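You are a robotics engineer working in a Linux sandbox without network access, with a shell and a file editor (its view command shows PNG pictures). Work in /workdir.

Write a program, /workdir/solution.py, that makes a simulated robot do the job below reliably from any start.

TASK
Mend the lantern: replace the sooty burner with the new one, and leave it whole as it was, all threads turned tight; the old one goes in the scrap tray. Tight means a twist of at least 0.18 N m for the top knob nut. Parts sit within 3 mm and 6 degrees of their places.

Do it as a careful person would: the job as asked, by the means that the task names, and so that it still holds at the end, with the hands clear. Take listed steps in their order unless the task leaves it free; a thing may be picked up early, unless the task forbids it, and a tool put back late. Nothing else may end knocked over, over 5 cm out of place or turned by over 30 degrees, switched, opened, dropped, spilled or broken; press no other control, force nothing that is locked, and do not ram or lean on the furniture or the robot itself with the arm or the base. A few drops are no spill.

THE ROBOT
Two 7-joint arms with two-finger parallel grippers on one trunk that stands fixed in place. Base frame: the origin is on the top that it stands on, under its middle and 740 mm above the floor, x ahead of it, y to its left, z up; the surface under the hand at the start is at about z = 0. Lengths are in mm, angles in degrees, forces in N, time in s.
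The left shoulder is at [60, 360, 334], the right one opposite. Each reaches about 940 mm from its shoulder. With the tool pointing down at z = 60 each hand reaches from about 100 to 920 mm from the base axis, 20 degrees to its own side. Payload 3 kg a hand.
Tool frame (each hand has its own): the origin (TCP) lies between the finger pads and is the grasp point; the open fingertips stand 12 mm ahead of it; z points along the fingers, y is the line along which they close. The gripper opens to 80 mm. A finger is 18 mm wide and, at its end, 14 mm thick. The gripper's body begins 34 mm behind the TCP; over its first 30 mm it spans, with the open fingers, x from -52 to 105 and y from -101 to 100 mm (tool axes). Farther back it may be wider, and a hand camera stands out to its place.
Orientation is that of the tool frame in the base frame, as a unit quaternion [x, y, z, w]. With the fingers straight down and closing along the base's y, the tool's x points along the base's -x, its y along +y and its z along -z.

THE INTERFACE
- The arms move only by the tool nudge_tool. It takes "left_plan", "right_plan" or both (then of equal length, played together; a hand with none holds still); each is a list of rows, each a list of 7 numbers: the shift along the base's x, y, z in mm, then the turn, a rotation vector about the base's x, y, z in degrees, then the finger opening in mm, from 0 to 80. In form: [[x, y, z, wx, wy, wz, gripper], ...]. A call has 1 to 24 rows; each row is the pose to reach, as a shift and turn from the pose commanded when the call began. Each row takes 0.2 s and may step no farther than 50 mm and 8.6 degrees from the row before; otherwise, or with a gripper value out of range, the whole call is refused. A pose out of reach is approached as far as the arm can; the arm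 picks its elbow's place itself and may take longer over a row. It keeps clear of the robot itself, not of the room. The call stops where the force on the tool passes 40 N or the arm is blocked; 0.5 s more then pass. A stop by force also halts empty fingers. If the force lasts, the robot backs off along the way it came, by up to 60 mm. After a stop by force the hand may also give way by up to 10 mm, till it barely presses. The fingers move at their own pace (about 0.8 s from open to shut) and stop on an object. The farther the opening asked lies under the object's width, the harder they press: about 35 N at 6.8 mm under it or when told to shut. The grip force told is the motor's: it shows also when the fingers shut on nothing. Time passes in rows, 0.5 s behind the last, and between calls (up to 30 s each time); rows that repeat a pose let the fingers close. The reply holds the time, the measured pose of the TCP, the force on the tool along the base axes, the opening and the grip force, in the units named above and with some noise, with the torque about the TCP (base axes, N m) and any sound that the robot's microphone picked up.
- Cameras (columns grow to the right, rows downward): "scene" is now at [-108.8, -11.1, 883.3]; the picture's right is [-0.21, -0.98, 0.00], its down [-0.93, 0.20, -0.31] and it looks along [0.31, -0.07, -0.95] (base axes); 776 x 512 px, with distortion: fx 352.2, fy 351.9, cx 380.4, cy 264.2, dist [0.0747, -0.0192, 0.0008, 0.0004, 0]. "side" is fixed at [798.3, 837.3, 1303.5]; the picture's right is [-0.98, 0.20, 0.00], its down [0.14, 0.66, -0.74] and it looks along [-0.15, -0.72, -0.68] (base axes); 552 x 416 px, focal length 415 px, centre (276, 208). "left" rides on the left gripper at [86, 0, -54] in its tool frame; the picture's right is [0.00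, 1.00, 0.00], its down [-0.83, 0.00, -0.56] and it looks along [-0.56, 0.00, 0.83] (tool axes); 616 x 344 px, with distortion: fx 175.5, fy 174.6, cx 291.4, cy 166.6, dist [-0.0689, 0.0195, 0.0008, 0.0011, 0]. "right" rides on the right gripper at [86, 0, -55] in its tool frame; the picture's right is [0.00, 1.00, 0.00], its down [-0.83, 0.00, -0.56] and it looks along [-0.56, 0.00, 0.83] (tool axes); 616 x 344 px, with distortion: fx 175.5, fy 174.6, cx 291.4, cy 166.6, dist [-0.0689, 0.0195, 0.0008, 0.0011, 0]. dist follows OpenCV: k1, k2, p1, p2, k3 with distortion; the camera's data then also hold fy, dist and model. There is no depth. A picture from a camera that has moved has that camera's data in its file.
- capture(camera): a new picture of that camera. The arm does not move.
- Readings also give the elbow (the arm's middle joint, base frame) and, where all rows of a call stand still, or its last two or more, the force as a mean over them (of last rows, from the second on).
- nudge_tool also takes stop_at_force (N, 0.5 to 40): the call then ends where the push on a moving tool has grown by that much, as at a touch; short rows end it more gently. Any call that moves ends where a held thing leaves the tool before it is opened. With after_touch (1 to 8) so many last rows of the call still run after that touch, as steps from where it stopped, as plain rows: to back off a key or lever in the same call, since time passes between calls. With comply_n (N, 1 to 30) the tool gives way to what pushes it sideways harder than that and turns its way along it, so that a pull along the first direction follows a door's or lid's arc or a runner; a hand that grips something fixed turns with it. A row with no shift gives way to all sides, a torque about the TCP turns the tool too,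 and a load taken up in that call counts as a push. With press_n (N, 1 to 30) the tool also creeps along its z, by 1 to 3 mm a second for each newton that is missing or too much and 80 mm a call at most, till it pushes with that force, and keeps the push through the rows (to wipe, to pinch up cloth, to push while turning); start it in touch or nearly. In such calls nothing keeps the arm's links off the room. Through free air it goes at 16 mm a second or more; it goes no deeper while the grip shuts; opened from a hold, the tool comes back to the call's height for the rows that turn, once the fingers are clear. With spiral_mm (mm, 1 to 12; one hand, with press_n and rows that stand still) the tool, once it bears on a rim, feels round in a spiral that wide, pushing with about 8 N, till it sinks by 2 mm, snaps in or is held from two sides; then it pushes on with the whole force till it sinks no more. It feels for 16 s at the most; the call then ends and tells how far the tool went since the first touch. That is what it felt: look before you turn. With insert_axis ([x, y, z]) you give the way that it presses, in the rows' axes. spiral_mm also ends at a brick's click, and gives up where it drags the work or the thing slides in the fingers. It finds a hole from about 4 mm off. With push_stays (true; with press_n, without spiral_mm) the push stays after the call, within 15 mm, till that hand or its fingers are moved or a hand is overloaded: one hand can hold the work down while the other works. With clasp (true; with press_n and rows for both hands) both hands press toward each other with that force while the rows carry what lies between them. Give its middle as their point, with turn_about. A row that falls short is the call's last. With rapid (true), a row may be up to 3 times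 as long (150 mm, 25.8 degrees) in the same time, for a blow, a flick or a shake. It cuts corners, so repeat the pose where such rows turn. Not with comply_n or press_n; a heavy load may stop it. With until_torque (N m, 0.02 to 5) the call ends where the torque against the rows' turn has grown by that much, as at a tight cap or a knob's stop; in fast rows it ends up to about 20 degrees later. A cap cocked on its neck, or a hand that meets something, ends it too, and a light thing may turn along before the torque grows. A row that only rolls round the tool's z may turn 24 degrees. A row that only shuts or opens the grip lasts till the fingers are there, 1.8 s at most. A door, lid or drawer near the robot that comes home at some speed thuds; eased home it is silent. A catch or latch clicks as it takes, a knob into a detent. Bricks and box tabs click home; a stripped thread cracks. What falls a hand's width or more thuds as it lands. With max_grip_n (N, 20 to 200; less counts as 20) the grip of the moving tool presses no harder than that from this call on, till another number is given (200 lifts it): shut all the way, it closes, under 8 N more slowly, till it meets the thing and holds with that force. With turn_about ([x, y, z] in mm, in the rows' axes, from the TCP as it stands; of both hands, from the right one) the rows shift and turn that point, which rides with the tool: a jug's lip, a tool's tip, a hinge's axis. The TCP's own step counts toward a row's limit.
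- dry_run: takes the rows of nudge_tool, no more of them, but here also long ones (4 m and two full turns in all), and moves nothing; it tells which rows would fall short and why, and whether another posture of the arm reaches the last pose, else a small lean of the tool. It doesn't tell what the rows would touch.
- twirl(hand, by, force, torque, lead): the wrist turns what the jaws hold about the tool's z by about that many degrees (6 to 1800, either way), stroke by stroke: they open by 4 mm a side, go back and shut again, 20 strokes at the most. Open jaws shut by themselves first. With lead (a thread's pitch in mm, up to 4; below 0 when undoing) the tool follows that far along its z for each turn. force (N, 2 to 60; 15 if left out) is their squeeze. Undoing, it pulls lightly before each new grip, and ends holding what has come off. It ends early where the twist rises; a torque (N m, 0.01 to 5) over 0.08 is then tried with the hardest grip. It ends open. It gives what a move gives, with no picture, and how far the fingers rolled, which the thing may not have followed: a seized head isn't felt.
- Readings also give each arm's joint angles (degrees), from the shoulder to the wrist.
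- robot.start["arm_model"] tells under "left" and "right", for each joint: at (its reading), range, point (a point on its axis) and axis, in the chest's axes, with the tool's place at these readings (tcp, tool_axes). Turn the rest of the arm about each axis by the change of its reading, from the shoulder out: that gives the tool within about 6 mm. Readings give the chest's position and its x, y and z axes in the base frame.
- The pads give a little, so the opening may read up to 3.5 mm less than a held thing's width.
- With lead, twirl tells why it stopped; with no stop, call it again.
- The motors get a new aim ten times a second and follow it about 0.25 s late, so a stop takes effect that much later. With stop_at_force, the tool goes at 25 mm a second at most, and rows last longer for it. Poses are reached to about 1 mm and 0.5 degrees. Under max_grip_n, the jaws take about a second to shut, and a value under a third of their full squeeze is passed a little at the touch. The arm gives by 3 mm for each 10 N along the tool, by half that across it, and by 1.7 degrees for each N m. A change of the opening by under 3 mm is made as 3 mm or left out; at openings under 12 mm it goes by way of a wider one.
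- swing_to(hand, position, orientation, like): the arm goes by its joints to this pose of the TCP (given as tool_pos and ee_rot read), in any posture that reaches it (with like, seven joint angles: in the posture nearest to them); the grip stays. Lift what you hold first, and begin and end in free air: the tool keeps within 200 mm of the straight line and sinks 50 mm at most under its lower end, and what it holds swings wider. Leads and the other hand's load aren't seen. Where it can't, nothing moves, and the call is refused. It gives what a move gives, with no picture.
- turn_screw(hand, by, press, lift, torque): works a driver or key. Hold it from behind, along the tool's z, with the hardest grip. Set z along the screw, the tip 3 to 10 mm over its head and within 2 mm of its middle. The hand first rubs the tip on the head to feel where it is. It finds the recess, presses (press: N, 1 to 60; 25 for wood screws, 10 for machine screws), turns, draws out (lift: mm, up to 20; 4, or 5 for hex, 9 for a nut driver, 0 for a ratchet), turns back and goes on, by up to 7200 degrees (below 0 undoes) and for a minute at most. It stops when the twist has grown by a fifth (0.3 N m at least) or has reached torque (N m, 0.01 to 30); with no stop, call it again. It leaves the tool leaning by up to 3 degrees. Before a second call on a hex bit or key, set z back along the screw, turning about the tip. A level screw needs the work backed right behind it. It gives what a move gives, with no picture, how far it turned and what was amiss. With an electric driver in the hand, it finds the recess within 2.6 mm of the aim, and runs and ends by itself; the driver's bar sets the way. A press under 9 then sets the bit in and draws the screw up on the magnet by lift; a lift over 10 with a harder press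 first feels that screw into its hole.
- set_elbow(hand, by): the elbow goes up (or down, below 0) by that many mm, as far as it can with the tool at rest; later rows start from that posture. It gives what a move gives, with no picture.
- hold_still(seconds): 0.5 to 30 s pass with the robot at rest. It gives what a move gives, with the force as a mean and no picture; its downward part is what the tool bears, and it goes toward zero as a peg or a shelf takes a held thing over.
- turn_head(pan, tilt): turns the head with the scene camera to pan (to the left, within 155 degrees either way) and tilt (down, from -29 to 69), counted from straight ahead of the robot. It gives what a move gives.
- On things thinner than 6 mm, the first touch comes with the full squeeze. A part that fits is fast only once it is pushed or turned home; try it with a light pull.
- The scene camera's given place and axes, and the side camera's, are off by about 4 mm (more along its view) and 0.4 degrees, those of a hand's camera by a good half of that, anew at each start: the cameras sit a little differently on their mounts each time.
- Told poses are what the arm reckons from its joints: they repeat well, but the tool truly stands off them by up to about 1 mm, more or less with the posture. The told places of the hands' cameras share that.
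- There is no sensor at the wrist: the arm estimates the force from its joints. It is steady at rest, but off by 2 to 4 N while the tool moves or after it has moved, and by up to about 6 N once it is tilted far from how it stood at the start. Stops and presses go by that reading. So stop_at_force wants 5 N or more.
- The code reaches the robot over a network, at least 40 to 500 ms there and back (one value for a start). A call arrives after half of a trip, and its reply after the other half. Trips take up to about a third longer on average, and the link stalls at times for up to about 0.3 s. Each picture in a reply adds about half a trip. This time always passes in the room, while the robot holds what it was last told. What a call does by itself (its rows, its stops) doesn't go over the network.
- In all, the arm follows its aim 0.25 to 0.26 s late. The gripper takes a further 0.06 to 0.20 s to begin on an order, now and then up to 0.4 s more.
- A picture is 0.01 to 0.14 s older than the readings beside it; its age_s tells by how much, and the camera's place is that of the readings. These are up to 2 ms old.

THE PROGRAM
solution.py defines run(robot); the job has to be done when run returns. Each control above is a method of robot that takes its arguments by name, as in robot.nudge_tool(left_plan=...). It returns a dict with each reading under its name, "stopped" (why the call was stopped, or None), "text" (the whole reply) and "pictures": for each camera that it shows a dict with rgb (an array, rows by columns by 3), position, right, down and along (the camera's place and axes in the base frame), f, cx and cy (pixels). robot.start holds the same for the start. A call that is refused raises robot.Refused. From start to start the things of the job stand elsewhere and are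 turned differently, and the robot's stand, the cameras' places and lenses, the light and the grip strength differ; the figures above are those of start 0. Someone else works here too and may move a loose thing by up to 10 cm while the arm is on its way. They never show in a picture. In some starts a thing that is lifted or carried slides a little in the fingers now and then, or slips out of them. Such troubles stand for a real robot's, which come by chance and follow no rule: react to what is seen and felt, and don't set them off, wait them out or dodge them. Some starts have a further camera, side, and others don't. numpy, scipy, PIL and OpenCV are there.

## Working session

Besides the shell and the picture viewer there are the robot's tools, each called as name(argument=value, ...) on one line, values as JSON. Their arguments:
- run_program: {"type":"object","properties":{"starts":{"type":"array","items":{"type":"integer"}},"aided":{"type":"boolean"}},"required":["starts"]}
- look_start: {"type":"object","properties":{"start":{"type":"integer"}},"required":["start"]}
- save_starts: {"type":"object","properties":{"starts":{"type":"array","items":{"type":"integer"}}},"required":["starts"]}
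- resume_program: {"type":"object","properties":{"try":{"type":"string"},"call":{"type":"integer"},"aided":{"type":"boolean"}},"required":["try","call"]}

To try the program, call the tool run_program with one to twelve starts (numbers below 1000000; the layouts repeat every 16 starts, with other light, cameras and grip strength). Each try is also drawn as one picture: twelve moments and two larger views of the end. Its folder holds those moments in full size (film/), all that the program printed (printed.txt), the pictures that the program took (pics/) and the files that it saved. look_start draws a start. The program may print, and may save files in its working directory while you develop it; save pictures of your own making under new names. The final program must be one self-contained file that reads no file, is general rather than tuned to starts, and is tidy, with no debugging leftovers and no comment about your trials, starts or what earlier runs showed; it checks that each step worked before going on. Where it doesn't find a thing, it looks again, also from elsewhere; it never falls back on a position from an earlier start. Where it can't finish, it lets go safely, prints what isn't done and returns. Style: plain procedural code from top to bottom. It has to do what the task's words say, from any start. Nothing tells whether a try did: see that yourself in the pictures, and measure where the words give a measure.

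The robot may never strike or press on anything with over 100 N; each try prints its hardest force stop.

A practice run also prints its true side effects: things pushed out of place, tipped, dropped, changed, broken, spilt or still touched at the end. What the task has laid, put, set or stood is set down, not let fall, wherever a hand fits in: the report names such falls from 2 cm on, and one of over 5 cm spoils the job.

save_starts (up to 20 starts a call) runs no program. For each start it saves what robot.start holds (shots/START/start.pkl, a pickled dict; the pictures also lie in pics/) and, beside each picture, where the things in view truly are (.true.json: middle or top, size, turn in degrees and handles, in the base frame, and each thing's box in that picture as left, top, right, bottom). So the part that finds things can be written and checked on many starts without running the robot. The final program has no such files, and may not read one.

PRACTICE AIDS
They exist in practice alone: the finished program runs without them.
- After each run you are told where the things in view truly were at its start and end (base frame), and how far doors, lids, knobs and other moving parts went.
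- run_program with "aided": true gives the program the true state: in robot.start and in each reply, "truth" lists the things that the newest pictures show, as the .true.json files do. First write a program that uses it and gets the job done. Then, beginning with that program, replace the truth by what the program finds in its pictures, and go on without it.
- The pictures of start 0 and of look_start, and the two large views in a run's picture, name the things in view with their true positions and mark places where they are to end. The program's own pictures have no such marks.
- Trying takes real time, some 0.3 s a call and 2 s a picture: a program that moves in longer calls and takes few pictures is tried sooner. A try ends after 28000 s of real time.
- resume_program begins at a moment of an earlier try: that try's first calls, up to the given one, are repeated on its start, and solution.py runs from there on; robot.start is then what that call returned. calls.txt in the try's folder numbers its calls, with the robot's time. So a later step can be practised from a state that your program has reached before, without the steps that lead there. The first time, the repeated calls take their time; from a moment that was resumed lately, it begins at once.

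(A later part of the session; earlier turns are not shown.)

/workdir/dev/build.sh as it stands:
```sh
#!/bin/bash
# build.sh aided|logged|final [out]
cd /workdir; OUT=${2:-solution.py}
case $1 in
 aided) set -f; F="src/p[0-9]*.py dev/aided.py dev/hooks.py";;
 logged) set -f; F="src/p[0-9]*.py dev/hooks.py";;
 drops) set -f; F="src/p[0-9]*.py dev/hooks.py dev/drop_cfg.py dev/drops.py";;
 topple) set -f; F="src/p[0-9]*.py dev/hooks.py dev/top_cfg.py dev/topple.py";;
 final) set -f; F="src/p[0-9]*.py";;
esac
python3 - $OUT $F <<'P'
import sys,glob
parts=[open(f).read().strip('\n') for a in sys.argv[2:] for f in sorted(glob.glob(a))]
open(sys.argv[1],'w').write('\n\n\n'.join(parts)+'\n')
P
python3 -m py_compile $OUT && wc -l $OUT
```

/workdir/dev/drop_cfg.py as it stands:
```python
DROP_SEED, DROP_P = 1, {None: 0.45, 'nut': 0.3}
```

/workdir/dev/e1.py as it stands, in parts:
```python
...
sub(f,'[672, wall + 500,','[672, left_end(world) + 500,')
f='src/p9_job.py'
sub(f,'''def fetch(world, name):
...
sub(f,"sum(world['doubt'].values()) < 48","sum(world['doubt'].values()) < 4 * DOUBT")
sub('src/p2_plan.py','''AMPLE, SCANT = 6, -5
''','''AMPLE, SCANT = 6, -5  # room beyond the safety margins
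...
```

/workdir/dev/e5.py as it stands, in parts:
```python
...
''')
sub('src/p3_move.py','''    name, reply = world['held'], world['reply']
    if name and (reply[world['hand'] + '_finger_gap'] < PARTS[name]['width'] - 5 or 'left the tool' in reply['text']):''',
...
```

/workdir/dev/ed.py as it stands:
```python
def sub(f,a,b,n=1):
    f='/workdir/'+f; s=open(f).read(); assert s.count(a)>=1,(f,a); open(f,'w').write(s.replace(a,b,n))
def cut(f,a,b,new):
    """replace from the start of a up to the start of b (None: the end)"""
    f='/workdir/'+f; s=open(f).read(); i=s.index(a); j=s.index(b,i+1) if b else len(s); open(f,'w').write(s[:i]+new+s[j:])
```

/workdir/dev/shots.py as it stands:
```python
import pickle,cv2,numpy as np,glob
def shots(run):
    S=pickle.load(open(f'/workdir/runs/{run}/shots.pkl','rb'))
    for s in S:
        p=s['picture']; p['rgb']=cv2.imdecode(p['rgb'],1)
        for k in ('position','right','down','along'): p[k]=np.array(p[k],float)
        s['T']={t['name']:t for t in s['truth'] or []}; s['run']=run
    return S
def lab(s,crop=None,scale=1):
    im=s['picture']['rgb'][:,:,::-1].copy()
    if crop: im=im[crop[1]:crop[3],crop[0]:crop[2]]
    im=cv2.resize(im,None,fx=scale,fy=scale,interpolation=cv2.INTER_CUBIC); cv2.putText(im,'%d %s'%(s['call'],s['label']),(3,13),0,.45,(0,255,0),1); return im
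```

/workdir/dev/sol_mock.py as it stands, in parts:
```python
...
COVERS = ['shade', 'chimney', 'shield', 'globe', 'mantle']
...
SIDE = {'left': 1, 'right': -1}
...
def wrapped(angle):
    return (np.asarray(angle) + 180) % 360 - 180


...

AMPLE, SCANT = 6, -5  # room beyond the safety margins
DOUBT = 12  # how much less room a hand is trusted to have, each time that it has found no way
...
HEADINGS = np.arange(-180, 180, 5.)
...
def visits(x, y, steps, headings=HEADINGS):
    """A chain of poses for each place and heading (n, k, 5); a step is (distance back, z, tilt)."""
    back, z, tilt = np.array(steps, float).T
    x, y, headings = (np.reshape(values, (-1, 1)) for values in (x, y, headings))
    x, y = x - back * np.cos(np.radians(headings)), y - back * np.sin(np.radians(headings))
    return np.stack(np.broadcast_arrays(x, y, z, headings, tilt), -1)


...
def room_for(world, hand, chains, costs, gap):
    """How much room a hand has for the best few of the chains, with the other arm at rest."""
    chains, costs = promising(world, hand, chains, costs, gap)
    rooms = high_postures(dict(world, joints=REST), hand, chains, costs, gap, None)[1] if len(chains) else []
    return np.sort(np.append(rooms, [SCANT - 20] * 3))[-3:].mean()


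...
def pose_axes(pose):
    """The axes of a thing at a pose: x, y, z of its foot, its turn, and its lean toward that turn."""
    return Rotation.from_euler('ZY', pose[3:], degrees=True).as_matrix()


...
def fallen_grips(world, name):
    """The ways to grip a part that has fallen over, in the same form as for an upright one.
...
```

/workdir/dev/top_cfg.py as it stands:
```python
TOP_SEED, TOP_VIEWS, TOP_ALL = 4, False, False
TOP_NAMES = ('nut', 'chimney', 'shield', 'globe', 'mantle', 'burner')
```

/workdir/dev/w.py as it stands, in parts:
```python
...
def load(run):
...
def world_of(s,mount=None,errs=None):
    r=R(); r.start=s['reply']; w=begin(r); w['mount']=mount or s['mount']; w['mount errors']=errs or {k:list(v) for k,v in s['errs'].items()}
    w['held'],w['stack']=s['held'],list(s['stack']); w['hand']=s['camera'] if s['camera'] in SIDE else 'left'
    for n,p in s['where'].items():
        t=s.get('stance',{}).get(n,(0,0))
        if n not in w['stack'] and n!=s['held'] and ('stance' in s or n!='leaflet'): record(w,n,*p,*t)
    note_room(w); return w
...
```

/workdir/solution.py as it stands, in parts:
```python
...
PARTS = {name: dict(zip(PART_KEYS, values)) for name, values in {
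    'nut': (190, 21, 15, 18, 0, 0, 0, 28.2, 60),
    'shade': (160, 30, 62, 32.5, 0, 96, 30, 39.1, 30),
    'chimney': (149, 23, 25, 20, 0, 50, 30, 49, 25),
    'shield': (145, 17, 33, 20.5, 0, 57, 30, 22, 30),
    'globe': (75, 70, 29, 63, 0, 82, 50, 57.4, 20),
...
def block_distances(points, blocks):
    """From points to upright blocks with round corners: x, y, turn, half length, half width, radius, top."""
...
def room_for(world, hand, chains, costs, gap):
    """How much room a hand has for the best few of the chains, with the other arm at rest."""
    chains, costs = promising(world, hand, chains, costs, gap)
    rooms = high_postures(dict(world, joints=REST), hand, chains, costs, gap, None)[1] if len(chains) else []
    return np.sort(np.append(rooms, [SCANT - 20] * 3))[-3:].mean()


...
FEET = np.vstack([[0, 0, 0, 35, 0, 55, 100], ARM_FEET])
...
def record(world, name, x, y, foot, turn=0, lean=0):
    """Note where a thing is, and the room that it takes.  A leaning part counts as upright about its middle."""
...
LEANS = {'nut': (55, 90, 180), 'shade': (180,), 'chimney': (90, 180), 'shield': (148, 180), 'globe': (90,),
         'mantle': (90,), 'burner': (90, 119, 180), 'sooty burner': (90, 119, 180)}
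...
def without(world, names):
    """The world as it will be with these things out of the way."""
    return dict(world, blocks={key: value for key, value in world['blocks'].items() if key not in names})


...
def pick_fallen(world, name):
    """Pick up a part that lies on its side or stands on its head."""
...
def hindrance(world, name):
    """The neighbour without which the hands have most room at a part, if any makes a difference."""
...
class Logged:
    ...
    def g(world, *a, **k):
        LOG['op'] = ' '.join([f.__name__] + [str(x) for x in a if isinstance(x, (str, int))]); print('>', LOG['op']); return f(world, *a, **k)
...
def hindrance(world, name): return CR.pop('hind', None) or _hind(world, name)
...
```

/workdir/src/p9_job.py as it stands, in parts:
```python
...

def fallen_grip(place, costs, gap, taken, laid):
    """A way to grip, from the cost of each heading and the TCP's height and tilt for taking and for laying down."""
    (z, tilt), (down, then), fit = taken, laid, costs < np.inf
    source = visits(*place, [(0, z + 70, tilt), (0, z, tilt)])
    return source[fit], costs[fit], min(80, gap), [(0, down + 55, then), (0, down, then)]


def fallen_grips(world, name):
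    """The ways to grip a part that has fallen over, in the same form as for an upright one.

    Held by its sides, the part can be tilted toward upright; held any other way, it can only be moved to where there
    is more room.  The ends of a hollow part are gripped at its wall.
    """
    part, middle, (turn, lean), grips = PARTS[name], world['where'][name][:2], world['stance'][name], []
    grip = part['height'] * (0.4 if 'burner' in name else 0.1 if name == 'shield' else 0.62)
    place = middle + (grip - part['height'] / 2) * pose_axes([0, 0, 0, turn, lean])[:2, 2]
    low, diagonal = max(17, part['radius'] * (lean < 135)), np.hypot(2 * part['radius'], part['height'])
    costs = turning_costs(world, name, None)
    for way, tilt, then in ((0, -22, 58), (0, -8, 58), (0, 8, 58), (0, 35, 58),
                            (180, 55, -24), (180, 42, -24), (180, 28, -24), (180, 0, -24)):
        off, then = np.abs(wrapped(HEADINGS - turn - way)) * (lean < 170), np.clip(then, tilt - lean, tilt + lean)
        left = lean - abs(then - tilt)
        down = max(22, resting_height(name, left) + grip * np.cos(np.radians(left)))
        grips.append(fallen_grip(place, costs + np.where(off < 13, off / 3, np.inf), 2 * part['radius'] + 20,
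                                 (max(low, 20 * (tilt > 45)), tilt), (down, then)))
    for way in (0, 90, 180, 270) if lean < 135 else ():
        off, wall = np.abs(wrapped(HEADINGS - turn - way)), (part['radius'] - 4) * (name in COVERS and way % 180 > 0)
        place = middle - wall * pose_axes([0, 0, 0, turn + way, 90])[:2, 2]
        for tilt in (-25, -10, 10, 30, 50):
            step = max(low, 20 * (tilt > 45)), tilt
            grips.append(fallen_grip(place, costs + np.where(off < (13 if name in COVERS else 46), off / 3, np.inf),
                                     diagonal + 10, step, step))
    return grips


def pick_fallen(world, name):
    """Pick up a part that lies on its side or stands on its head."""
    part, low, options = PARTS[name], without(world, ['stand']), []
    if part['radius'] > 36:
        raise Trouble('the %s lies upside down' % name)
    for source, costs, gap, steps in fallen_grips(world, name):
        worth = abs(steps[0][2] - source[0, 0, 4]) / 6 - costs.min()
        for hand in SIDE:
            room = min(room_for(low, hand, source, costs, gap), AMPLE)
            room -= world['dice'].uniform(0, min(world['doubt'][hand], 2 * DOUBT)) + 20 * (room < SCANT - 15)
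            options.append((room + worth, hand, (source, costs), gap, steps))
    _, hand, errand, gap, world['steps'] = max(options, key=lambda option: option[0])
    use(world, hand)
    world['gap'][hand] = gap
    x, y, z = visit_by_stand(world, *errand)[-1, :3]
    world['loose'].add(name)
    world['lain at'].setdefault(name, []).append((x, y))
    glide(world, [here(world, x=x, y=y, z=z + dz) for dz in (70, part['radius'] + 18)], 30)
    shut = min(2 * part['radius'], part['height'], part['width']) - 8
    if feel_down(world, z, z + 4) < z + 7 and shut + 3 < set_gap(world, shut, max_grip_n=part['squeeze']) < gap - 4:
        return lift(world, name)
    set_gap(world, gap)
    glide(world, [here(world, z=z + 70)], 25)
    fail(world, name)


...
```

run_program(starts=[615,646,801,805,809,811,812,813], aided=true)

```text
start 615: the program ran to its end; ended at 908 s after 462 calls; force stops 0; side effects: none; picture: runs/046_start615/film.png
truly, at the start (base frame, mm): hire lantern tank middle [204.0, 44.0, 99.0], turned -130.0 degrees; burner middle [175.0, -282.0, 12.0], turned 107.0 degrees; gauze mantle middle [205.0, 44.0, 117.0], turned -130.0 degrees; lantern globe middle [205.0, 44.0, 110.0], turned -130.0 degrees; lantern shade middle [205.0, 44.0, 175.0], turned -130.0 degrees; top knob nut middle [205.0, 44.0, 200.0], turned -130.0 degrees; sooty burner middle [205.0, 44.0, 87.0], turned -130.0 degrees; scrap tray top [240.0, 319.0, 4.0], turned -90.0 degrees; lantern leaflet middle [454.0, 15.0, 133.0], turned -79.0 degrees
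truly, at the end (base frame, mm): hire lantern tank middle [204.0, 44.0, 99.0], turned -131.0 degrees; burner middle [204.0, 44.0, 87.0], turned -19.0 degrees; gauze mantle middle [204.0, 45.0, 117.0], turned -174.0 degrees; lantern globe middle [204.0, 46.0, 110.0], turned 133.0 degrees; heat shield middle [204.0, 45.0, 153.0], turned 130.0 degrees; slotted chimney middle [204.0, 45.0, 160.0], turned -136.0 degrees; lantern shade middle [204.0, 45.0, 175.0], turned -139.0 degrees; top knob nut middle [204.0, 44.0, 200.0], turned -56.0 degrees; sooty burner middle [257.0, 311.0, 16.0], turned -99.0 degrees; scrap tray top [240.0, 319.0, 4.0], turned -90.0 degrees; lantern leaflet middle [454.0, 15.0, 133.0], turned -79.0 degrees; scrap tray middle [240.0, 319.0, 15.0], turned -90.0 degrees
cpu 64 Blocked('the right') | The lantern is mended. twist 0.27

start 646: the program ran to its end; ended at 1338 s after 766 calls; force stops 0; side effects: none; picture: runs/046_start646/film.png
truly, at the start (base frame, mm): hire lantern tank middle [82.0, -199.0, 99.0], turned -91.0 degrees; burner middle [248.0, -355.0, 21.0], turned 147.0 degrees; gauze mantle middle [82.0, -198.0, 117.0], turned -91.0 degrees; lantern globe middle [82.0, -198.0, 110.0], turned -91.0 degrees; heat shield middle [82.0, -198.0, 153.0], turned -91.0 degrees; lantern shade middle [82.0, -198.0, 175.0], turned -91.0 degrees; top knob nut middle [82.0, -198.0, 200.0], turned -91.0 degrees; sooty burner middle [82.0, -198.0, 87.0], turned -91.0 degrees; scrap tray top [257.0, 272.0, 4.0], turned -104.0 degrees; lantern leaflet middle [409.0, -74.0, 133.0], turned -99.0 degrees; teal t-shirt middle [621.0, -466.0, 37.0], its own corners (two of the hem, then the upper outer ends) [[542.0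, -470.0, 6.0], [614.0, -462.0, 6.0], [670.0, -564.0, 6.0], [566.0, -389.0, 6.0]], the middle of its top edge [705.0, -488.0, 10.0], 21% lying open; washing basket middle [618.0, -475.0, 40.0], turned -90.0 degrees
truly, at the end (base frame, mm): hire lantern tank middle [83.0, -202.0, 99.0], turned -90.0 degrees; burner middle [82.0, -202.0, 87.0], turned -128.0 degrees; gauze mantle middle [82.0, -202.0, 117.0], turned -92.0 degrees; lantern globe middle [82.0, -201.0, 110.0], turned -88.0 degrees; heat shield middle [82.0, -201.0, 153.0], turned -155.0 degrees; lantern shade middle [83.0, -201.0, 175.0], turned 168.0 degrees; top knob nut middle [83.0, -202.0, 200.0], turned -85.0 degrees; sooty burner middle [265.0, 270.0, 16.0], turned -131.0 degrees; scrap tray top [257.0, 272.0, 4.0], turned -104.0 degrees; spare part stand middle [213.0, -399.0, 11.0], turned -85.0 degrees; lantern leaflet middle [409.0, -74.0, 133.0], turned -99.0 degrees
cpu 58 Dropped('shield') | Dropped('shade') | The lantern is mended. twist 0.26

start 801: the program ran to its end; ended at 1113 s after 646 calls; force stops 0; side effects: none; picture: runs/046_start801/film.png
truly, at the start (base frame, mm): hire lantern tank middle [164.0, -171.0, 99.0], turned -125.0 degrees; burner middle [195.0, -345.0, 21.0], turned -171.0 degrees; lantern globe middle [165.0, -170.0, 110.0], turned -125.0 degrees; lantern shade middle [165.0, -170.0, 175.0], turned -125.0 degrees; top knob nut middle [165.0, -170.0, 200.0], turned -125.0 degrees; sooty burner middle [165.0, -170.0, 87.0], turned -125.0 degrees; scrap tray top [229.0, 334.0, 4.0], turned -98.0 degrees; lantern leaflet middle [440.0, 58.0, 133.0], turned -82.0 degrees; spare part stand middle [230.0, -383.0, 11.0], turned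 -115.0 degrees
truly, at the end (base frame, mm): hire lantern tank middle [162.0, -171.0, 99.0], turned -126.0 degrees; lantern shade middle [162.0, -170.0, 175.0], turned -80.0 degrees; top knob nut middle [163.0, -170.0, 200.0], turned -57.0 degrees; sooty burner middle [235.0, 335.0, 16.0], turned -112.0 degrees; scrap tray top [229.0, 334.0, 4.0], turned -98.0 degrees; spare part stand middle [230.0, -383.0, 11.0], turned -115.0 degrees
cpu 68 Missed('nut') | The lantern is mended. twist 0.36

start 805: the program ran to its end; ended at 1334 s after 740 calls; force stops 0; side effects: none; picture: runs/046_start805/film.png
truly, at the start (base frame, mm): hire lantern tank middle [81.0, -149.0, 99.0], turned -59.0 degrees; burner middle [245.0, -383.0, 21.0], turned -30.0 degrees; lantern shade middle [80.0, -148.0, 175.0], turned -59.0 degrees; top knob nut middle [80.0, -148.0, 200.0], turned -59.0 degrees; sooty burner middle [80.0, -148.0, 87.0], turned -59.0 degrees; scrap tray top [209.0, 228.0, 4.0], turned -110.0 degrees; lantern leaflet middle [370.0, -116.0, 133.0], turned -77.0 degrees; spare part stand middle [240.0, -420.0, 11.0], turned -86.0 degrees; teal t-shirt middle [621.0, -516.0, 37.0], its own corners (two of the hem, then the upper outer ends) [[542.0, -520.0, 6.0], [614.0, -512.0, 6.0], [670.0, -614.0, 6.0], [566.0, -439.0, 6.0]], the middle of its top edge [705.0, -538.0, 10.0], 21% lying open; washing basket middle [618.0, -525.0, 40.0], turned -90.0 degrees
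truly, at the end (base frame, mm): hire lantern tank middle [81.0, -150.0, 99.0], turned -52.0 degrees; lantern shade middle [80.0, -149.0, 175.0], turned -124.0 degrees; top knob nut middle [80.0, -149.0, 200.0], turned 17.0 degrees; sooty burner middle [226.0, 223.0, 16.0], turned -59.0 degrees; scrap tray top [209.0, 228.0, 4.0], turned -110.0 degrees; lantern leaflet middle [370.0, -116.0, 133.0], turned -77.0 degrees; spare part stand middle [240.0, -420.0, 11.0], turned -86.0 degrees
cpu 102 Blocked('the left') | Blocked('the right') | Missed('nut') | The lantern is mended. twist 0.27

start 809: the program ran to its end; ended at 1125 s after 655 calls; force stops 0; side effects: none; picture: runs/046_start809/film.png
truly, at the start (base frame, mm): hire lantern tank middle [159.0, -174.0, 99.0], turned -103.0 degrees; burner middle [260.0, -442.0, 21.0], turned 173.0 degrees; lantern globe middle [159.0, -173.0, 110.0], turned -103.0 degrees; lantern shade middle [159.0, -173.0, 175.0], turned -103.0 degrees; top knob nut middle [159.0, -173.0, 200.0], turned -103.0 degrees; sooty burner middle [159.0, -173.0, 87.0], turned -103.0 degrees; scrap tray top [242.0, 215.0, 4.0], turned -87.0 degrees; lantern leaflet middle [454.0, -37.0, 133.0], turned -80.0 degrees; spare part stand middle [214.0, -411.0, 11.0], turned -92.0 degrees
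truly, at the end (base frame, mm): hire lantern tank middle [160.0, -175.0, 99.0], turned -104.0 degrees; lantern shade middle [159.0, -174.0, 175.0], turned -72.0 degrees; top knob nut middle [160.0, -174.0, 200.0], turned -13.0 degrees; sooty burner middle [246.0, 211.0, 16.0], turned -128.0 degrees; scrap tray top [242.0, 215.0, 4.0], turned -87.0 degrees; lantern leaflet middle [454.0, -37.0, 133.0], turned -80.0 degrees; spare part stand middle [214.0, -411.0, 11.0], turned -92.0 degrees
cpu 66 Missed('nut') | The lantern is mended. twist 0.28

start 811: the program ran to its end; ended at 1030 s after 581 calls; force stops 0; side effects: none; picture: runs/046_start811/film.png
truly, at the start (base frame, mm): hire lantern tank middle [137.0, -22.0, 99.0], turned -114.0 degrees; burner middle [176.0, -417.0, 21.0], turned -6.0 degrees; lantern shade middle [137.0, -21.0, 175.0], turned -114.0 degrees; top knob nut middle [137.0, -21.0, 200.0], turned -114.0 degrees; scrap tray top [223.0, 245.0, 4.0], turned -106.0 degrees; lantern leaflet middle [457.0, -44.0, 133.0], turned -101.0 degrees
truly, at the end (base frame, mm): hire lantern tank middle [136.0, -20.0, 99.0], turned -115.0 degrees; heat shield middle [136.0, -20.0, 153.0], turned 136.0 degrees; slotted chimney middle [136.0, -19.0, 160.0], turned -144.0 degrees; lantern shade middle [136.0, -19.0, 175.0], turned 170.0 degrees; top knob nut middle [137.0, -19.0, 200.0], turned -50.0 degrees; sooty burner middle [231.0, 248.0, 16.0], turned -131.0 degrees; scrap tray top [222.0, 245.0, 4.0], turned -106.0 degrees; lantern leaflet middle [457.0, -44.0, 133.0], turned -101.0 degrees; scrap tray middle [222.0, 245.0, 15.0], turned -106.0 degrees
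cpu 61 The lantern is mended. twist 0.33

start 812: the program ran to its end; ended at 1355 s after 656 calls; force stops 0; side effects: none; picture: runs/046_start812/film.png
truly, at the start (base frame, mm): hire lantern tank middle [139.0, -105.0, 99.0], turned -160.0 degrees; burner middle [261.0, -476.0, 21.0], turned -50.0 degrees; lantern globe middle [140.0, -105.0, 110.0], turned -160.0 degrees; lantern shade middle [140.0, -105.0, 175.0], turned -160.0 degrees; top knob nut middle [140.0, -105.0, 200.0], turned -160.0 degrees; scrap tray top [233.0, 216.0, 4.0], turned -87.0 degrees; lantern leaflet middle [418.0, -105.0, 133.0], turned -97.0 degrees
truly, at the end (base frame, mm): hire lantern tank middle [141.0, -107.0, 99.0], turned -155.0 degrees; lantern shade middle [141.0, -107.0, 175.0], turned 109.0 degrees; top knob nut middle [142.0, -107.0, 200.0], turned 68.0 degrees; lantern leaflet middle [418.0, -105.0, 133.0], turned -97.0 degrees
cpu 67 Dropped('shield') | Missed('chimney') | Missed('chimney') | Missed('nut') | The lantern is mended. twist 0.3

start 813: the program ran to its end; ended at 1193 s after 656 calls; force stops 0; side effects: none; picture: runs/046_start813/film.png
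truly, at the start (base frame, mm): hire lantern tank middle [129.0, 128.0, 99.0], turned -147.0 degrees; burner middle [164.0, -265.0, 21.0], turned 90.0 degrees; lantern shade middle [129.0, 128.0, 175.0], turned -147.0 degrees; top knob nut middle [129.0, 128.0, 200.0], turned -147.0 degrees; scrap tray top [263.0, 412.0, 4.0], turned -72.0 degrees; lantern leaflet middle [444.0, 84.0, 133.0], turned -81.0 degrees; scrap tray middle [263.0, 412.0, 15.0], turned -72.0 degrees
truly, at the end (base frame, mm): hire lantern tank middle [128.0, 130.0, 99.0], turned -147.0 degrees; heat shield middle [128.0, 131.0, 153.0], turned -166.0 degrees; slotted chimney middle [129.0, 131.0, 160.0], turned -49.0 degrees; lantern shade middle [129.0, 131.0, 175.0], turned 174.0 degrees; top knob nut middle [129.0, 130.0, 200.0], turned 103.0 degrees; sooty burner middle [274.0, 424.0, 16.0], turned -83.0 degrees; scrap tray top [263.0, 412.0, 4.0], turned -72.0 degrees; lantern leaflet middle [444.0, 84.0, 133.0], turned -81.0 degrees; scrap tray middle [263.0, 412.0, 15.0], turned -72.0 degrees
cpu 69 Missed('nut') | The lantern is mended. twist 0.31
```

```bash
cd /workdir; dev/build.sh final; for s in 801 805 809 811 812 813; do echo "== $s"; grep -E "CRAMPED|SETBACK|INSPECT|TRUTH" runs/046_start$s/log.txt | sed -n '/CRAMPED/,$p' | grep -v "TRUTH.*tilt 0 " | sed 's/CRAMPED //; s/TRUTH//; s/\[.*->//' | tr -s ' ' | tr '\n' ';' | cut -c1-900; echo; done
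```

```text
2120 solution.py
== 801
burner (7, 29.5, 60);mantle (6, 28, 35);globe (4, 64, 16);shield (0, 21.5, -5);chimney (7, 21, 48);shade (-4, 33.5, -30);nut (7, 26, 60);nut (7, 26, 60);SETBACK Missed('nut');

== 805
burner (7, 29.5, 60);mantle (6, 28, 35);globe (4, 64, 16);SETBACK Blocked('the left arm found no clear way');shield (4, 21.5, 16);chimney (4, 21, 16);shade (-4, 33.5, -30);SETBACK Blocked('the right arm found no clear way');nut (7, 26, 60);SETBACK Missed('nut');

== 809
burner (7, 29.5, 48);mantle (-4, 28, -30);globe (7, 64, 60);shield (4, 21.5, 16);chimney (4, 21, 16);shade (0, 33.5, -5);nut (7, 19, 48);SETBACK Missed('nut');

== 811
burner (-4, 29.5, -30);mantle (6, 28, 35);globe (6, 64, 35);shield (0, 21.5, -5);chimney (-4, 21, -30);shade (-4, 33.5, -30);nut (-4, 19, -30);

== 812
burner (7, 29.5, 48);mantle (-4, 28, -30);globe (7, 64, 60);shield (6, 21.5, 35);SETBACK Dropped('shield'); INSPECT shield [461.8 278.2 0. ] [0. 0.] err [-1.2 2.2 -0.5] T 0 -124.0;chimney (6, 21, 35);SETBACK Missed('chimney');SETBACK Missed('chimney');shade (0, 33.5, -5);nut (7, 19, 48);SETBACK Missed('nut');

== 813
burner (6, 29.5, 35);mantle (0, 28, -5);globe (7, 64, 48);shield (7, 21.5, 48);chimney (-4, 21, -30);shade (7, 33.5, 60);nut (4, 19, 16);SETBACK Missed('nut');
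```

```bash
cd /workdir; L=runs/046_start812/log.txt; sed -n '/CRAMPED shield/,/find_loose/p' $L | sed 's/ q\[[^]]*\]//' | tr -s ' ' | tail -12 | cut -c1-170; echo; sed -n '/CRAMPED chimney/,/thread chimney/p' $L | grep -v -E " swing | dry" | sed 's/ q\[[^]]*\]//' | tr -s ' ' | head -34 | cut -c1-150
```

```text
 SIGHT left shield reach 18 ok 0.71 [459.1 280. 0. ] [0. 0.] err [ 1.1 1. -0.5] T 0
 #377 t782 nudge l n2 [464.3 282.4 81.2] h-155 t35 g35.9 F[-1 -1 -1] Tz-0.03 
 #378 t785 nudge l n2 [464.2 282.2 45.1] h-155 t35 g35.9 F[-1 -2 1] Tz-0.09 {'stop_': 12} 
 #379 t786 nudge l n1 [464.1 282.2 40.7] h-155 t35 g35.9 F[-1 -3 0] Tz-0.14 
 #380 t787 nudge l n4 [464.4 281.6 21.2] h-155 t35 g35.9 F[-2 -3 0] Tz-0.10 
 #381 t789 nudge l n1 [464.4 281.6 21.3] h-155 t35 g22.8 F[-2 -3 0] Tz-0.12 
 #382 t790 nudge l n3 [464.2 281.7 61.3] h-155 t35 g22.8 F[-1 -1 -1] Tz-0.04 
> park shield
 #384 t793 nudge l n12 [464.2 282.6 231.8] h-155 t35 g13.9 F[ 1 -2 -2] Tz-0.11 ['heard: thud', 'stopped in row 5 (left hand): the held thing left the tool; the commanded 
 #385 t794 nudge l n1 [464.1 282.5 231.5] h-155 t35 g46.0 F[ 1 -2 -2] Tz0.00 
 #386 t795 nudge l n1 [463.7 282.7 244.8] h-155 t35 g46.0 F[ 1 -2 -1] Tz-0.08 
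> find_loose shield

CRAMPED chimney (6, 21, 35)
 #419 t870 nudge l n2 [ 141. -103.8 327.8] h150 t30 g62.7 F[ 0 -2 -1] Tz-0.19 
 #423 t878 nudge l n5 [501.6 207.8 162.4] h-115 t35 g62.7 F[ 0 -1 1] Tz0.23 
 #424 t882 nudge l n2 [502. 207.7 80.7] h-115 t35 g62.7 F[ 1 -1 1] Tz0.03 {'stop_': 12} 
 SIGHT left chimney reach 18 ok 0.76 [499.2 202.3 0. ] [0. 0.] err [ 0.2 1.3 -0.5] T 0
 #426 t884 nudge l n2 [501.9 207.6 80.9] h-115 t35 g62.7 F[ 1 -1 1] Tz0.02 
 #427 t887 nudge l n2 [501.2 207.6 44.7] h-115 t35 g62.7 F[ 0 -2 0] Tz0.12 {'stop_': 12} 
 TRUTH slotted chimney [499. 201. 12.] -> [561. 218. 12.] tilt 0 yaw -83.0
 #428 t888 nudge l n1 [501.3 207.8 40. ] h-115 t35 g62.7 F[ 0 -1 0] Tz0.04 
 #429 t890 nudge l n4 [502.1 208. 22.8] h-115 t35 g62.7 F[ 1 -1 1] Tz0.15 ['touch']
 #430 t891 nudge l n1 [502. 208. 22.7] h-115 t35 g40.7 F[ 1 -1 0] Tz0.14 
 #431 t892 nudge l n1 [502. 208. 22.7] h-115 t35 g62.5 F[ 1 -1 0] Tz0.16 
 #432 t894 nudge l n3 [501.4 207.9 80.6] h-115 t35 g62.5 F[0 0 1] Tz0.16 
SETBACK Missed('chimney')
> take chimney
 #434 t899 nudge l n16 [498.3 202. 160.1] h-60 t30 g72.6 F[-2 0 3] Tz0.40 
 #435 t903 nudge l n2 [498.4 201.8 74.8] h-60 t30 g72.6 F[-1 -1 1] Tz0.31 {'stop_': 12} 
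 SIGHT left chimney reach 18 NO 0.04 true [561. 218. 0.5] T 0
 SIGHT left chimney reach 140 ok 0.66 [560.7 219.7 0. ] [0. 0.] err [-0.3 1.7 -0.5] T 0
SETBACK Missed('chimney')
> take chimney
 #438 t908 nudge l n10 [560.2 219.9 160.3] h-60 t30 g72.6 F[ 0 -1 1] Tz0.30 
 #439 t912 nudge l n2 [560.6 219.6 75. ] h-60 t30 g72.6 F[-2 0 1] Tz0.35 {'stop_': 12} 
 SIGHT left chimney reach 18 ok 0.76 [560.6 220. 0. ] [0. 0.] err [-0.4 2. -0.5] T 0
 #441 t914 nudge l n1 [560.5 219.6 75.1] h-60 t30 g72.6 F[-2 0 1] Tz0.35 
 #442 t916 nudge l n1 [560.7 219.8 47.5] h-60 t30 g72.6 F[0 0 2] Tz0.32 {'stop_': 12} 
 #443 t917 nudge l n1 [560.6 219.7 43. ] h-60 t30 g72.6 F[ 0 -1 2] Tz0.33 
 #444 t918 nudge l n5 [560.2 220.2 19.3] h-60 t30 g72.6 F[ 0 -1 1] Tz0.25 
 #445 t920 nudge l n1 [560.4 220.4 19.5] h-60 t30 g49.2 F[ 0 -1 1] Tz0.25 
 #446 t922 nudge l n3 [560.1 220.3 59.8] h-60 t30 g49.2 F[ 0 -1 2] Tz0.24 
> thread chimney
```

```bash
cd /workdir/dev; cat > mc4.py <<'P'
from w import *
OLD={}
for f in sorted(glob.glob('/workdir/src_v12/p*.py')): exec(open(f).read(),OLD)
class Got(Exception): pass
def stop(world,chains,costs): raise Got(world['hand'],chains[0,-1].round(1).tolist(),round(float(world['gap'][world['hand']]),1),np.round(world['steps'][-1],1).tolist(),round(float(room_for(without(world,['stand']),world['hand'],chains,costs,world['gap'][world['hand']]))))
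def use(world,hand): world['hand']=hand
visit_by_stand=OLD['visit_by_stand']=stop; OLD['use']=use
snap=pickle.load(open('/tmp/snap.pkl','rb')); r=np.random.default_rng(int(sys.argv[1])); same=n=bad=helped=0
for it in range(70):
    run,name,s=snap[r.integers(len(snap))]; part=PARTS[name]
    if name=='shade': continue
    w=world_of(dict(s,mount={},errs={})); B=np.vstack([v for k,v in w['blocks'].items() if k!=name]+[FEET])
    while 1:
        a=r.uniform(0,6.28); p=w['where'][name]+r.uniform()*(w['where']['lantern']-w['where'][name])+r.exponential(90)*np.array([np.cos(a),np.sin(a),0]); p[2]=0
        if block_distances(p[None],B).min()>part['radius'] and p[0]>0: break
    st=r.uniform(0,360),r.choice(LEANS[name]); res=[]
    for f in (OLD['pick_fallen'],pick_fallen):
        w=world_of(dict(s,mount={},errs={})); record(w,name,*p,*st)
        try: f(w,name)
        except Got as g: res.append(g.args)
    n+=1; same+=res[0]==res[1]
    if res[0]!=res[1]: print('diff',name,res[0][-1],res[1][-1])
    if res[1][-1]<=-25:
        bad+=1; o=hindrance(w,name)
        if o:
            try: pick_fallen(without(w,[o]),name)
            except Got as g: helped+=g.args[-1]>-25
print('cases',n,'same',same,'no room',bad,'helped',helped)
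P
export OMP_NUM_THREADS=1; timeout 560 python3 mc4.py 1 & timeout 560 python3 mc4.py 2; wait; cd ..; awk 'length>120' solution.py | wc -l; grep -n -i -E "truth|debug|trial|start [0-9]|open\(" solution.py; python3 - <<'P'
import ast,re
s=open('/workdir/solution.py').read(); t=ast.parse(s)
names=[n.name for n in t.body if isinstance(n,(ast.FunctionDef,ast.ClassDef))]+[x.id for n in t.body if isinstance(n,ast.Assign) for g in n.targets for x in ast.walk(g) if isinstance(x,ast.Name)]
print('unused',[n for n in names if len(re.findall(r'\b%s\b'%n,s))<2])
for f in t.body:
    if isinstance(f,ast.FunctionDef):
        st={x.id for x in ast.walk(f) if isinstance(x,ast.Name) and isinstance(x.ctx,ast.Store)}|{a.arg for a in f.args.args}; ld={x.id for x in ast.walk(f) if isinstance(x,ast.Name) and isinstance(x.ctx,ast.Load)}
        if st-ld-{'_'}: print(f.name,st-ld)
P
```

```text
0
unused []Traceback (most recent call last):
  File "/workdir/dev/mc4.py", line 19, in <module>
    try: f(w,name)
         ~^^^^^^^^
  File "<string>", line 406, in pick_fallen
  File "<string>", line 303, in visit_by_stand
  File "<string>", line 207, in visit
  File "<string>", line 146, in rise
  File "<string>", line 75, in glide
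  File "<string>", line 31, in nudge
AttributeError: 'R' object has no attribute 'nudge_tool'
Traceback (most recent call last):
  File "/workdir/dev/mc4.py", line 19, in <module>
    try: f(w,name)
         ~^^^^^^^^
  File "<string>", line 406, in pick_fallen
  File "<string>", line 303, in visit_by_stand
  File "<string>", line 207, in visit
  File "<string>", line 146, in rise
  File "<string>", line 75, in glide
  File "<string>", line 31, in nudge
AttributeError: 'R' object has no attribute 'nudge_tool'
```

```bash
cd /workdir/dev; sed -i "s/^visit_by_stand=OLD.*/for G in (OLD,pick_fallen.__globals__): G.update(visit_by_stand=stop,use=use)/" mc4.py; export OMP_NUM_THREADS=1; timeout 560 python3 mc4.py 1 & timeout 560 python3 mc4.py 2; wait
```

```text
cases 59 same 59 no room 10 helped 3
cases 58 same 58 no room 11 helped 4
```

```bash
cd /workdir/dev; cat > mc5.py <<'P'
from w import *
snap=pickle.load(open('/tmp/snap.pkl','rb')); r=np.random.default_rng(int(sys.argv[1])); n=0
def best(w,G):
    b=-25
    for g in G:
        for h in SIDE:
            b=max(b,room_for(without(w,['stand']),h,*g[:3]))
            if b>0: return round(b)
    return round(b)
for it in range(130):
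    run,name,s=snap[r.integers(len(snap))]; part=PARTS[name]
    if name in('shade','shield'): continue
    w=world_of(dict(s,mount={},errs={})); B=np.vstack([v for k,v in w['blocks'].items() if k!=name]+[FEET])
    while 1:
        a=r.uniform(0,6.28); p=w['where'][name]+r.uniform()*(w['where']['lantern']-w['where'][name])+r.exponential(90)*np.array([np.cos(a),np.sin(a),0]); p[2]=0
        if block_distances(p[None],B).min()>part['radius'] and p[0]>0: break
    turn,lean=r.uniform(0,360),r.choice(LEANS[name]); record(w,name,*p,turn,lean); n+=1
    if best(w,fallen_grips(w,name))>SCANT: continue
    G=[]; low,diag=max(17,part['radius']*(lean<135)),np.hypot(2*part['radius'],part['height'])
    for way in (0,90,180,270) if lean<135 else (0,):
        off,wall=np.abs(wrapped(HEADINGS-turn-way))*(lean<135),(part['radius']-4)*(name in COVERS and way%180>0)
        place=p[:2]-wall*pose_axes([0,0,0,turn+way,90])[:2,2]; fit=off<(13 if name in COVERS else 46)
        for back,tilt in ((-4,-30),(0,-5),(4,16),(6,35),(7,48),(7,60)):
            z=max(low,20*(tilt>45),25*(tilt>55)); G.append((visits(*place,[(back,z+70,tilt),(back,z,tilt)])[fit],off[fit]/3,min(80,diag+10 if lean<135 else 2*part['radius']+14)))
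    o=hindrance(w,name)
    print(name,lean,p[:2].round(),'dL %d'%np.linalg.norm(p-w['where']['lantern']),'tips',best(w,G),o,o and (best(without(w,[o]),fallen_grips(w,name)),best(without(w,[o]),G)),flush=True)
print('n',n)
P
export OMP_NUM_THREADS=1; timeout 560 python3 mc5.py 1 & timeout 560 python3 mc5.py 2; wait
```

```text
burner 119 [107.  76.] dL 102 tips -25 None None
chimney 90 [ 200. -127.] dL 126 tips -25 None None
chimney 180 [  85. -114.] dL 87 tips -25 None None
mantle 90 [ 174. -148.] dL 71 tips -2 None None
burner 90 [ 152. -181.] dL 74 tips -25 globe (6, 10)
nut 55 [221. 136.] dL 90 tips -2 shade (0, 5)
nut 55 [370. 548.] dL 739 tips 5 None None
burner 90 [ 99. -90.] dL 110 tips -25 None None
globe 90 [  13. -202.] dL 87 tips -25 None None
nut 180 [312.  55.] dL 347 tips -25 None None
burner 90 [  53. -115.] dL 87 tips -25 None None
globe 90 [ 150. -244.] dL 118 tips -25 None None
nut 90 [ 88. -68.] dL 99 tips 1 shade (-3, 0)
nut 180 [124.  12.] dL 149 tips 3 None None
globe 90 [ 188. -182.] dL 111 tips -25 None None
chimney 90 [ 88. -98.] dL 101 tips -4 shield (-4, -4)
globe 90 [185.  18.] dL 130 tips -25 None None
nut 180 [ 162. -192.] dL 77 tips -25 shade (0, 1)
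mantle 90 [ 244. -100.] dL 171 tips -3 None None
mantle 90 [  39. -139.] dL 74 tips -25 None None
mantle 90 [  28. -151.] dL 73 tips -2 None None
globe 90 [250. 279.] dL 495 tips -25 None None
burner 180 [ 138. -126.] dL 90 tips -25 globe (6, 6)
mantle 90 [ 141. -273.] dL 91 tips -25 None None
nut 90 [231. -82.] dL 155 tips -25 shade (-3, -25)
mantle 90 [ 158. -269.] dL 101 tips -2 None None
burner 90 [114. -61.] dL 78 tips -25 None None
mantle 90 [51. 99.] dL 84 tips -25 None None
chimney 180 [ 96. -70.] dL 120 tips -25 None None
mantle 90 [221. -95.] dL 160 tips -25 nut (-1, -25)
chimney 90 [278. 126.] dL 109 tips -25 None None
mantle 90 [107. -88.] dL 112 tips -25 None None
nut 55 [ 150. -253.] dL 83 tips -10 None None
mantle 90 [136. -61.] dL 83 tips -1 None None
burner 90 [ 221. -153.] dL 139 tips -25 None None
mantle 90 [34. 71.] dL 273 tips -25 None None
mantle 90 [125. -79.] dL 70 tips -25 None None
mantle 90 [227. -81.] dL 173 tips -25 nut (-4, -3)
globe 90 [ 382. -288.] dL 362 tips -25 None None
burner 119 [122.  -5.] dL 196 tips 2 mantle (3, 5)
nut 90 [ 242. -182.] dL 165 tips -25 shade (-5, -25)
mantle 90 [  94. -115.] dL 84 tips -25 None None
mantle 90 [ 80. -93.] dL 79 tips -25 None None
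mantle 90 [290.  60.] dL 86 tips -25 None None
mantle 90 [129.  89.] dL 228 tips -25 globe (2, 2)
mantle 90 [ 195. -102.] dL 117 tips -1 None None
burner 180 [  84. -121.] dL 77 tips -4 None None
chimney 180 [122.  72.] dL 87 tips -25 None None
n 97
nut 55 [229. -37.] dL 175 tips -25 shade (-3, 9)
mantle 90 [344.  17.] dL 139 tips -25 None None
n 95
```

```bash
cd /workdir/dev; python3 - <<'P'
from ed import *
f='src/p9_job.py'
cut(f,"def fallen_grip(","def fallen_grips(",'''def fallen_grip(place, costs, gap, taken, laid, back=0):
    """A way to grip, from the cost of each heading and the TCP's height and tilt for taking and for laying down."""
    (z, tilt), (down, then), fit = taken, laid, costs < np.inf
    source = visits(*place, [(back, z + 70, tilt), (back, z, tilt)])
    return source[fit], costs[fit] + back, min(80, gap), [(back, down + 55, then), (back, down, then)]


''')
cut(f,"    for way in (0, 90, 180, 270) if lean < 135 else ():","def pick_fallen(",'''    for way in (0, 90, 180, 270) if lean < 135 else (0,):
        off = np.abs(wrapped(HEADINGS - turn - way)) * (lean < 170)
        wall = (part['radius'] - 4) * (name in COVERS and way % 180 > 0)
        place = middle - wall * pose_axes([0, 0, 0, turn + way, 90])[:2, 2]
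        for back, tilt, least in ((0, -25, 0), (0, -10, 0), (0, 10, 0), (0, 30, 0), (0, 50, 20),
                                  (6, 35, 0), (7, 48, 20), (7, 60, 25)):
            step = max(low, least), tilt
            grips.append(fallen_grip(place, costs + np.where(off < (13 if name in COVERS else 46), off / 3, np.inf),
                                     diagonal + 10, step, step, back))
    return grips


''')
P
export OMP_NUM_THREADS=1; timeout 560 python3 mc4.py 1 | tr '\n' ';' & timeout 560 python3 mc4.py 2 | tr '\n' ';'; wait; cd ..; dev/build.sh final; awk 'length>120' solution.py | wc -l; sed -n '/^def upright_grips/,/^def relay/p' solution.py | sed -n '16,34p;84,110p'
```

```text
diff chimney -25 -4;diff nut -25 5;cases 59 same 57 no room 8 helped 3;diff nut -25 1;diff globe -25 -2;diff chimney -25 -9;diff burner -25 0;cases 58 same 54 no room 7 helped 2;2122 solution.py
0


def pick_anyhow(world, name, goals):
    """Pick a part from the table with the hand and tilt that suit both it and the goals (x, y, costs)."""
    part, low, options = PARTS[name], without(world, ['stand']), []
    for cramped in (False, True):
        for source, costs, gap, steps in upright_grips(world, name, cramped):
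            for hand in (world['hand'], OTHER[world['hand']]):
                room = min(room_for(low, hand, source, costs, gap), 2 * AMPLE)
                onward = room > SCANT and room_for(world, hand, *spot_visits(*goals, steps, HEADINGS[::3]), gap) > 0
                room -= world['doubt'][hand] / 2
                score = room + 10 * onward - min(len(options), 12) / 4
                options.append((score, room, hand, (source, costs), gap, steps))
            if max(option[0] for option in options) > 10 + AMPLE:
                break
        if max(option[1] for option in options) > 0 or world['stance'][name][1]:
            break
    _, _, hand, errand, gap, world['steps'] = max(options, key=lambda option: option[0])
    use(world, hand)
    return grips


def pick_fallen(world, name):
    """Pick up a part that lies on its side or stands on its head."""
    part, low, options = PARTS[name], without(world, ['stand']), []
    if part['radius'] > 36:
        raise Trouble('the %s lies upside down' % name)
    for source, costs, gap, steps in fallen_grips(world, name):
        worth = abs(steps[0][2] - source[0, 0, 4]) / 6 - costs.min()
        for hand in SIDE:
            room = min(room_for(low, hand, source, costs, gap), AMPLE)
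            room -= world['dice'].uniform(0, min(world['doubt'][hand], 2 * DOUBT)) + 20 * (room < SCANT - 15)
            options.append((room + worth, hand, (source, costs), gap, steps))
    _, hand, errand, gap, world['steps'] = max(options, key=lambda option: option[0])
    use(world, hand)
    world['gap'][hand] = gap
    x, y, z = visit_by_stand(world, *errand)[-1, :3]
    world['loose'].add(name)
    world['lain at'].setdefault(name, []).append((x, y))
    glide(world, [here(world, x=x, y=y, z=z + dz) for dz in (70, part['radius'] + 18)], 30)
    shut = min(2 * part['radius'], part['height'], part['width']) - 8
    if feel_down(world, z, z + 4) < z + 7 and shut + 3 < set_gap(world, shut, max_grip_n=part['squeeze']) < gap - 4:
        return lift(world, name)
    set_gap(world, gap)
    glide(world, [here(world, z=z + 70)], 25)
    fail(world, name)
```

```bash
cd /workdir/dev; python3 - <<'P'
from ed import *
f='src/p9_job.py'
sub(f,"""    part, low, options = PARTS[name], without(world, ['stand']), []
    for cramped in""","""    part, low, aslant, options = PARTS[name], without(world, ['stand']), world['stance'][name][1] > 0, []
    for cramped in""")
sub(f,"> 0 or world['stance'][name][1]:","> 0 or aslant:")
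sub(f,"+ 20 * (room < SCANT - 15)","+ 20 * (room == NO_ROOM)")
sub('src/p2_plan.py',"AMPLE, SCANT = 6, -5  #","AMPLE, SCANT, NO_ROOM = 6, -5, -25  #")
sub('src/p3_move.py',"[SCANT - 20] * 3","[NO_ROOM] * 3")
P
cd ..; dev/build.sh aided dev/sol_mock.py; dev/build.sh final; awk 'length>120' solution.py | wc -l; cd dev; export OMP_NUM_THREADS=1; python3 mock.py 0 2 4 | cut -c1-140 & (python3 mock4.py drop 14 100; timeout 500 python3 mc4.py 3 | tail -1); wait; cd ..; rm -rf src_v13; cp -r src src_v13; cp solution.py solution_047.py
```

```text
2252 dev/sol_mock.py
2122 solution.py
0
14 534 nut [ 161. -205.] OK setbacks 4 worst (1, 'lantern8:1') parks ['shade', 'nut'] cpu 25 
2 t 869 calls 509 swings 34 rests 4 worst (-5, 'room4:-5', 326) setbacks 0 twist 2210 cpu 32 [] 
4 t 836 calls 462 swings 34 rests 4 worst (-2, 'q4:-2', 236) setbacks 0 twist 2208 cpu 41 [] 
cases 62 same 59 no room 12 helped 2
```

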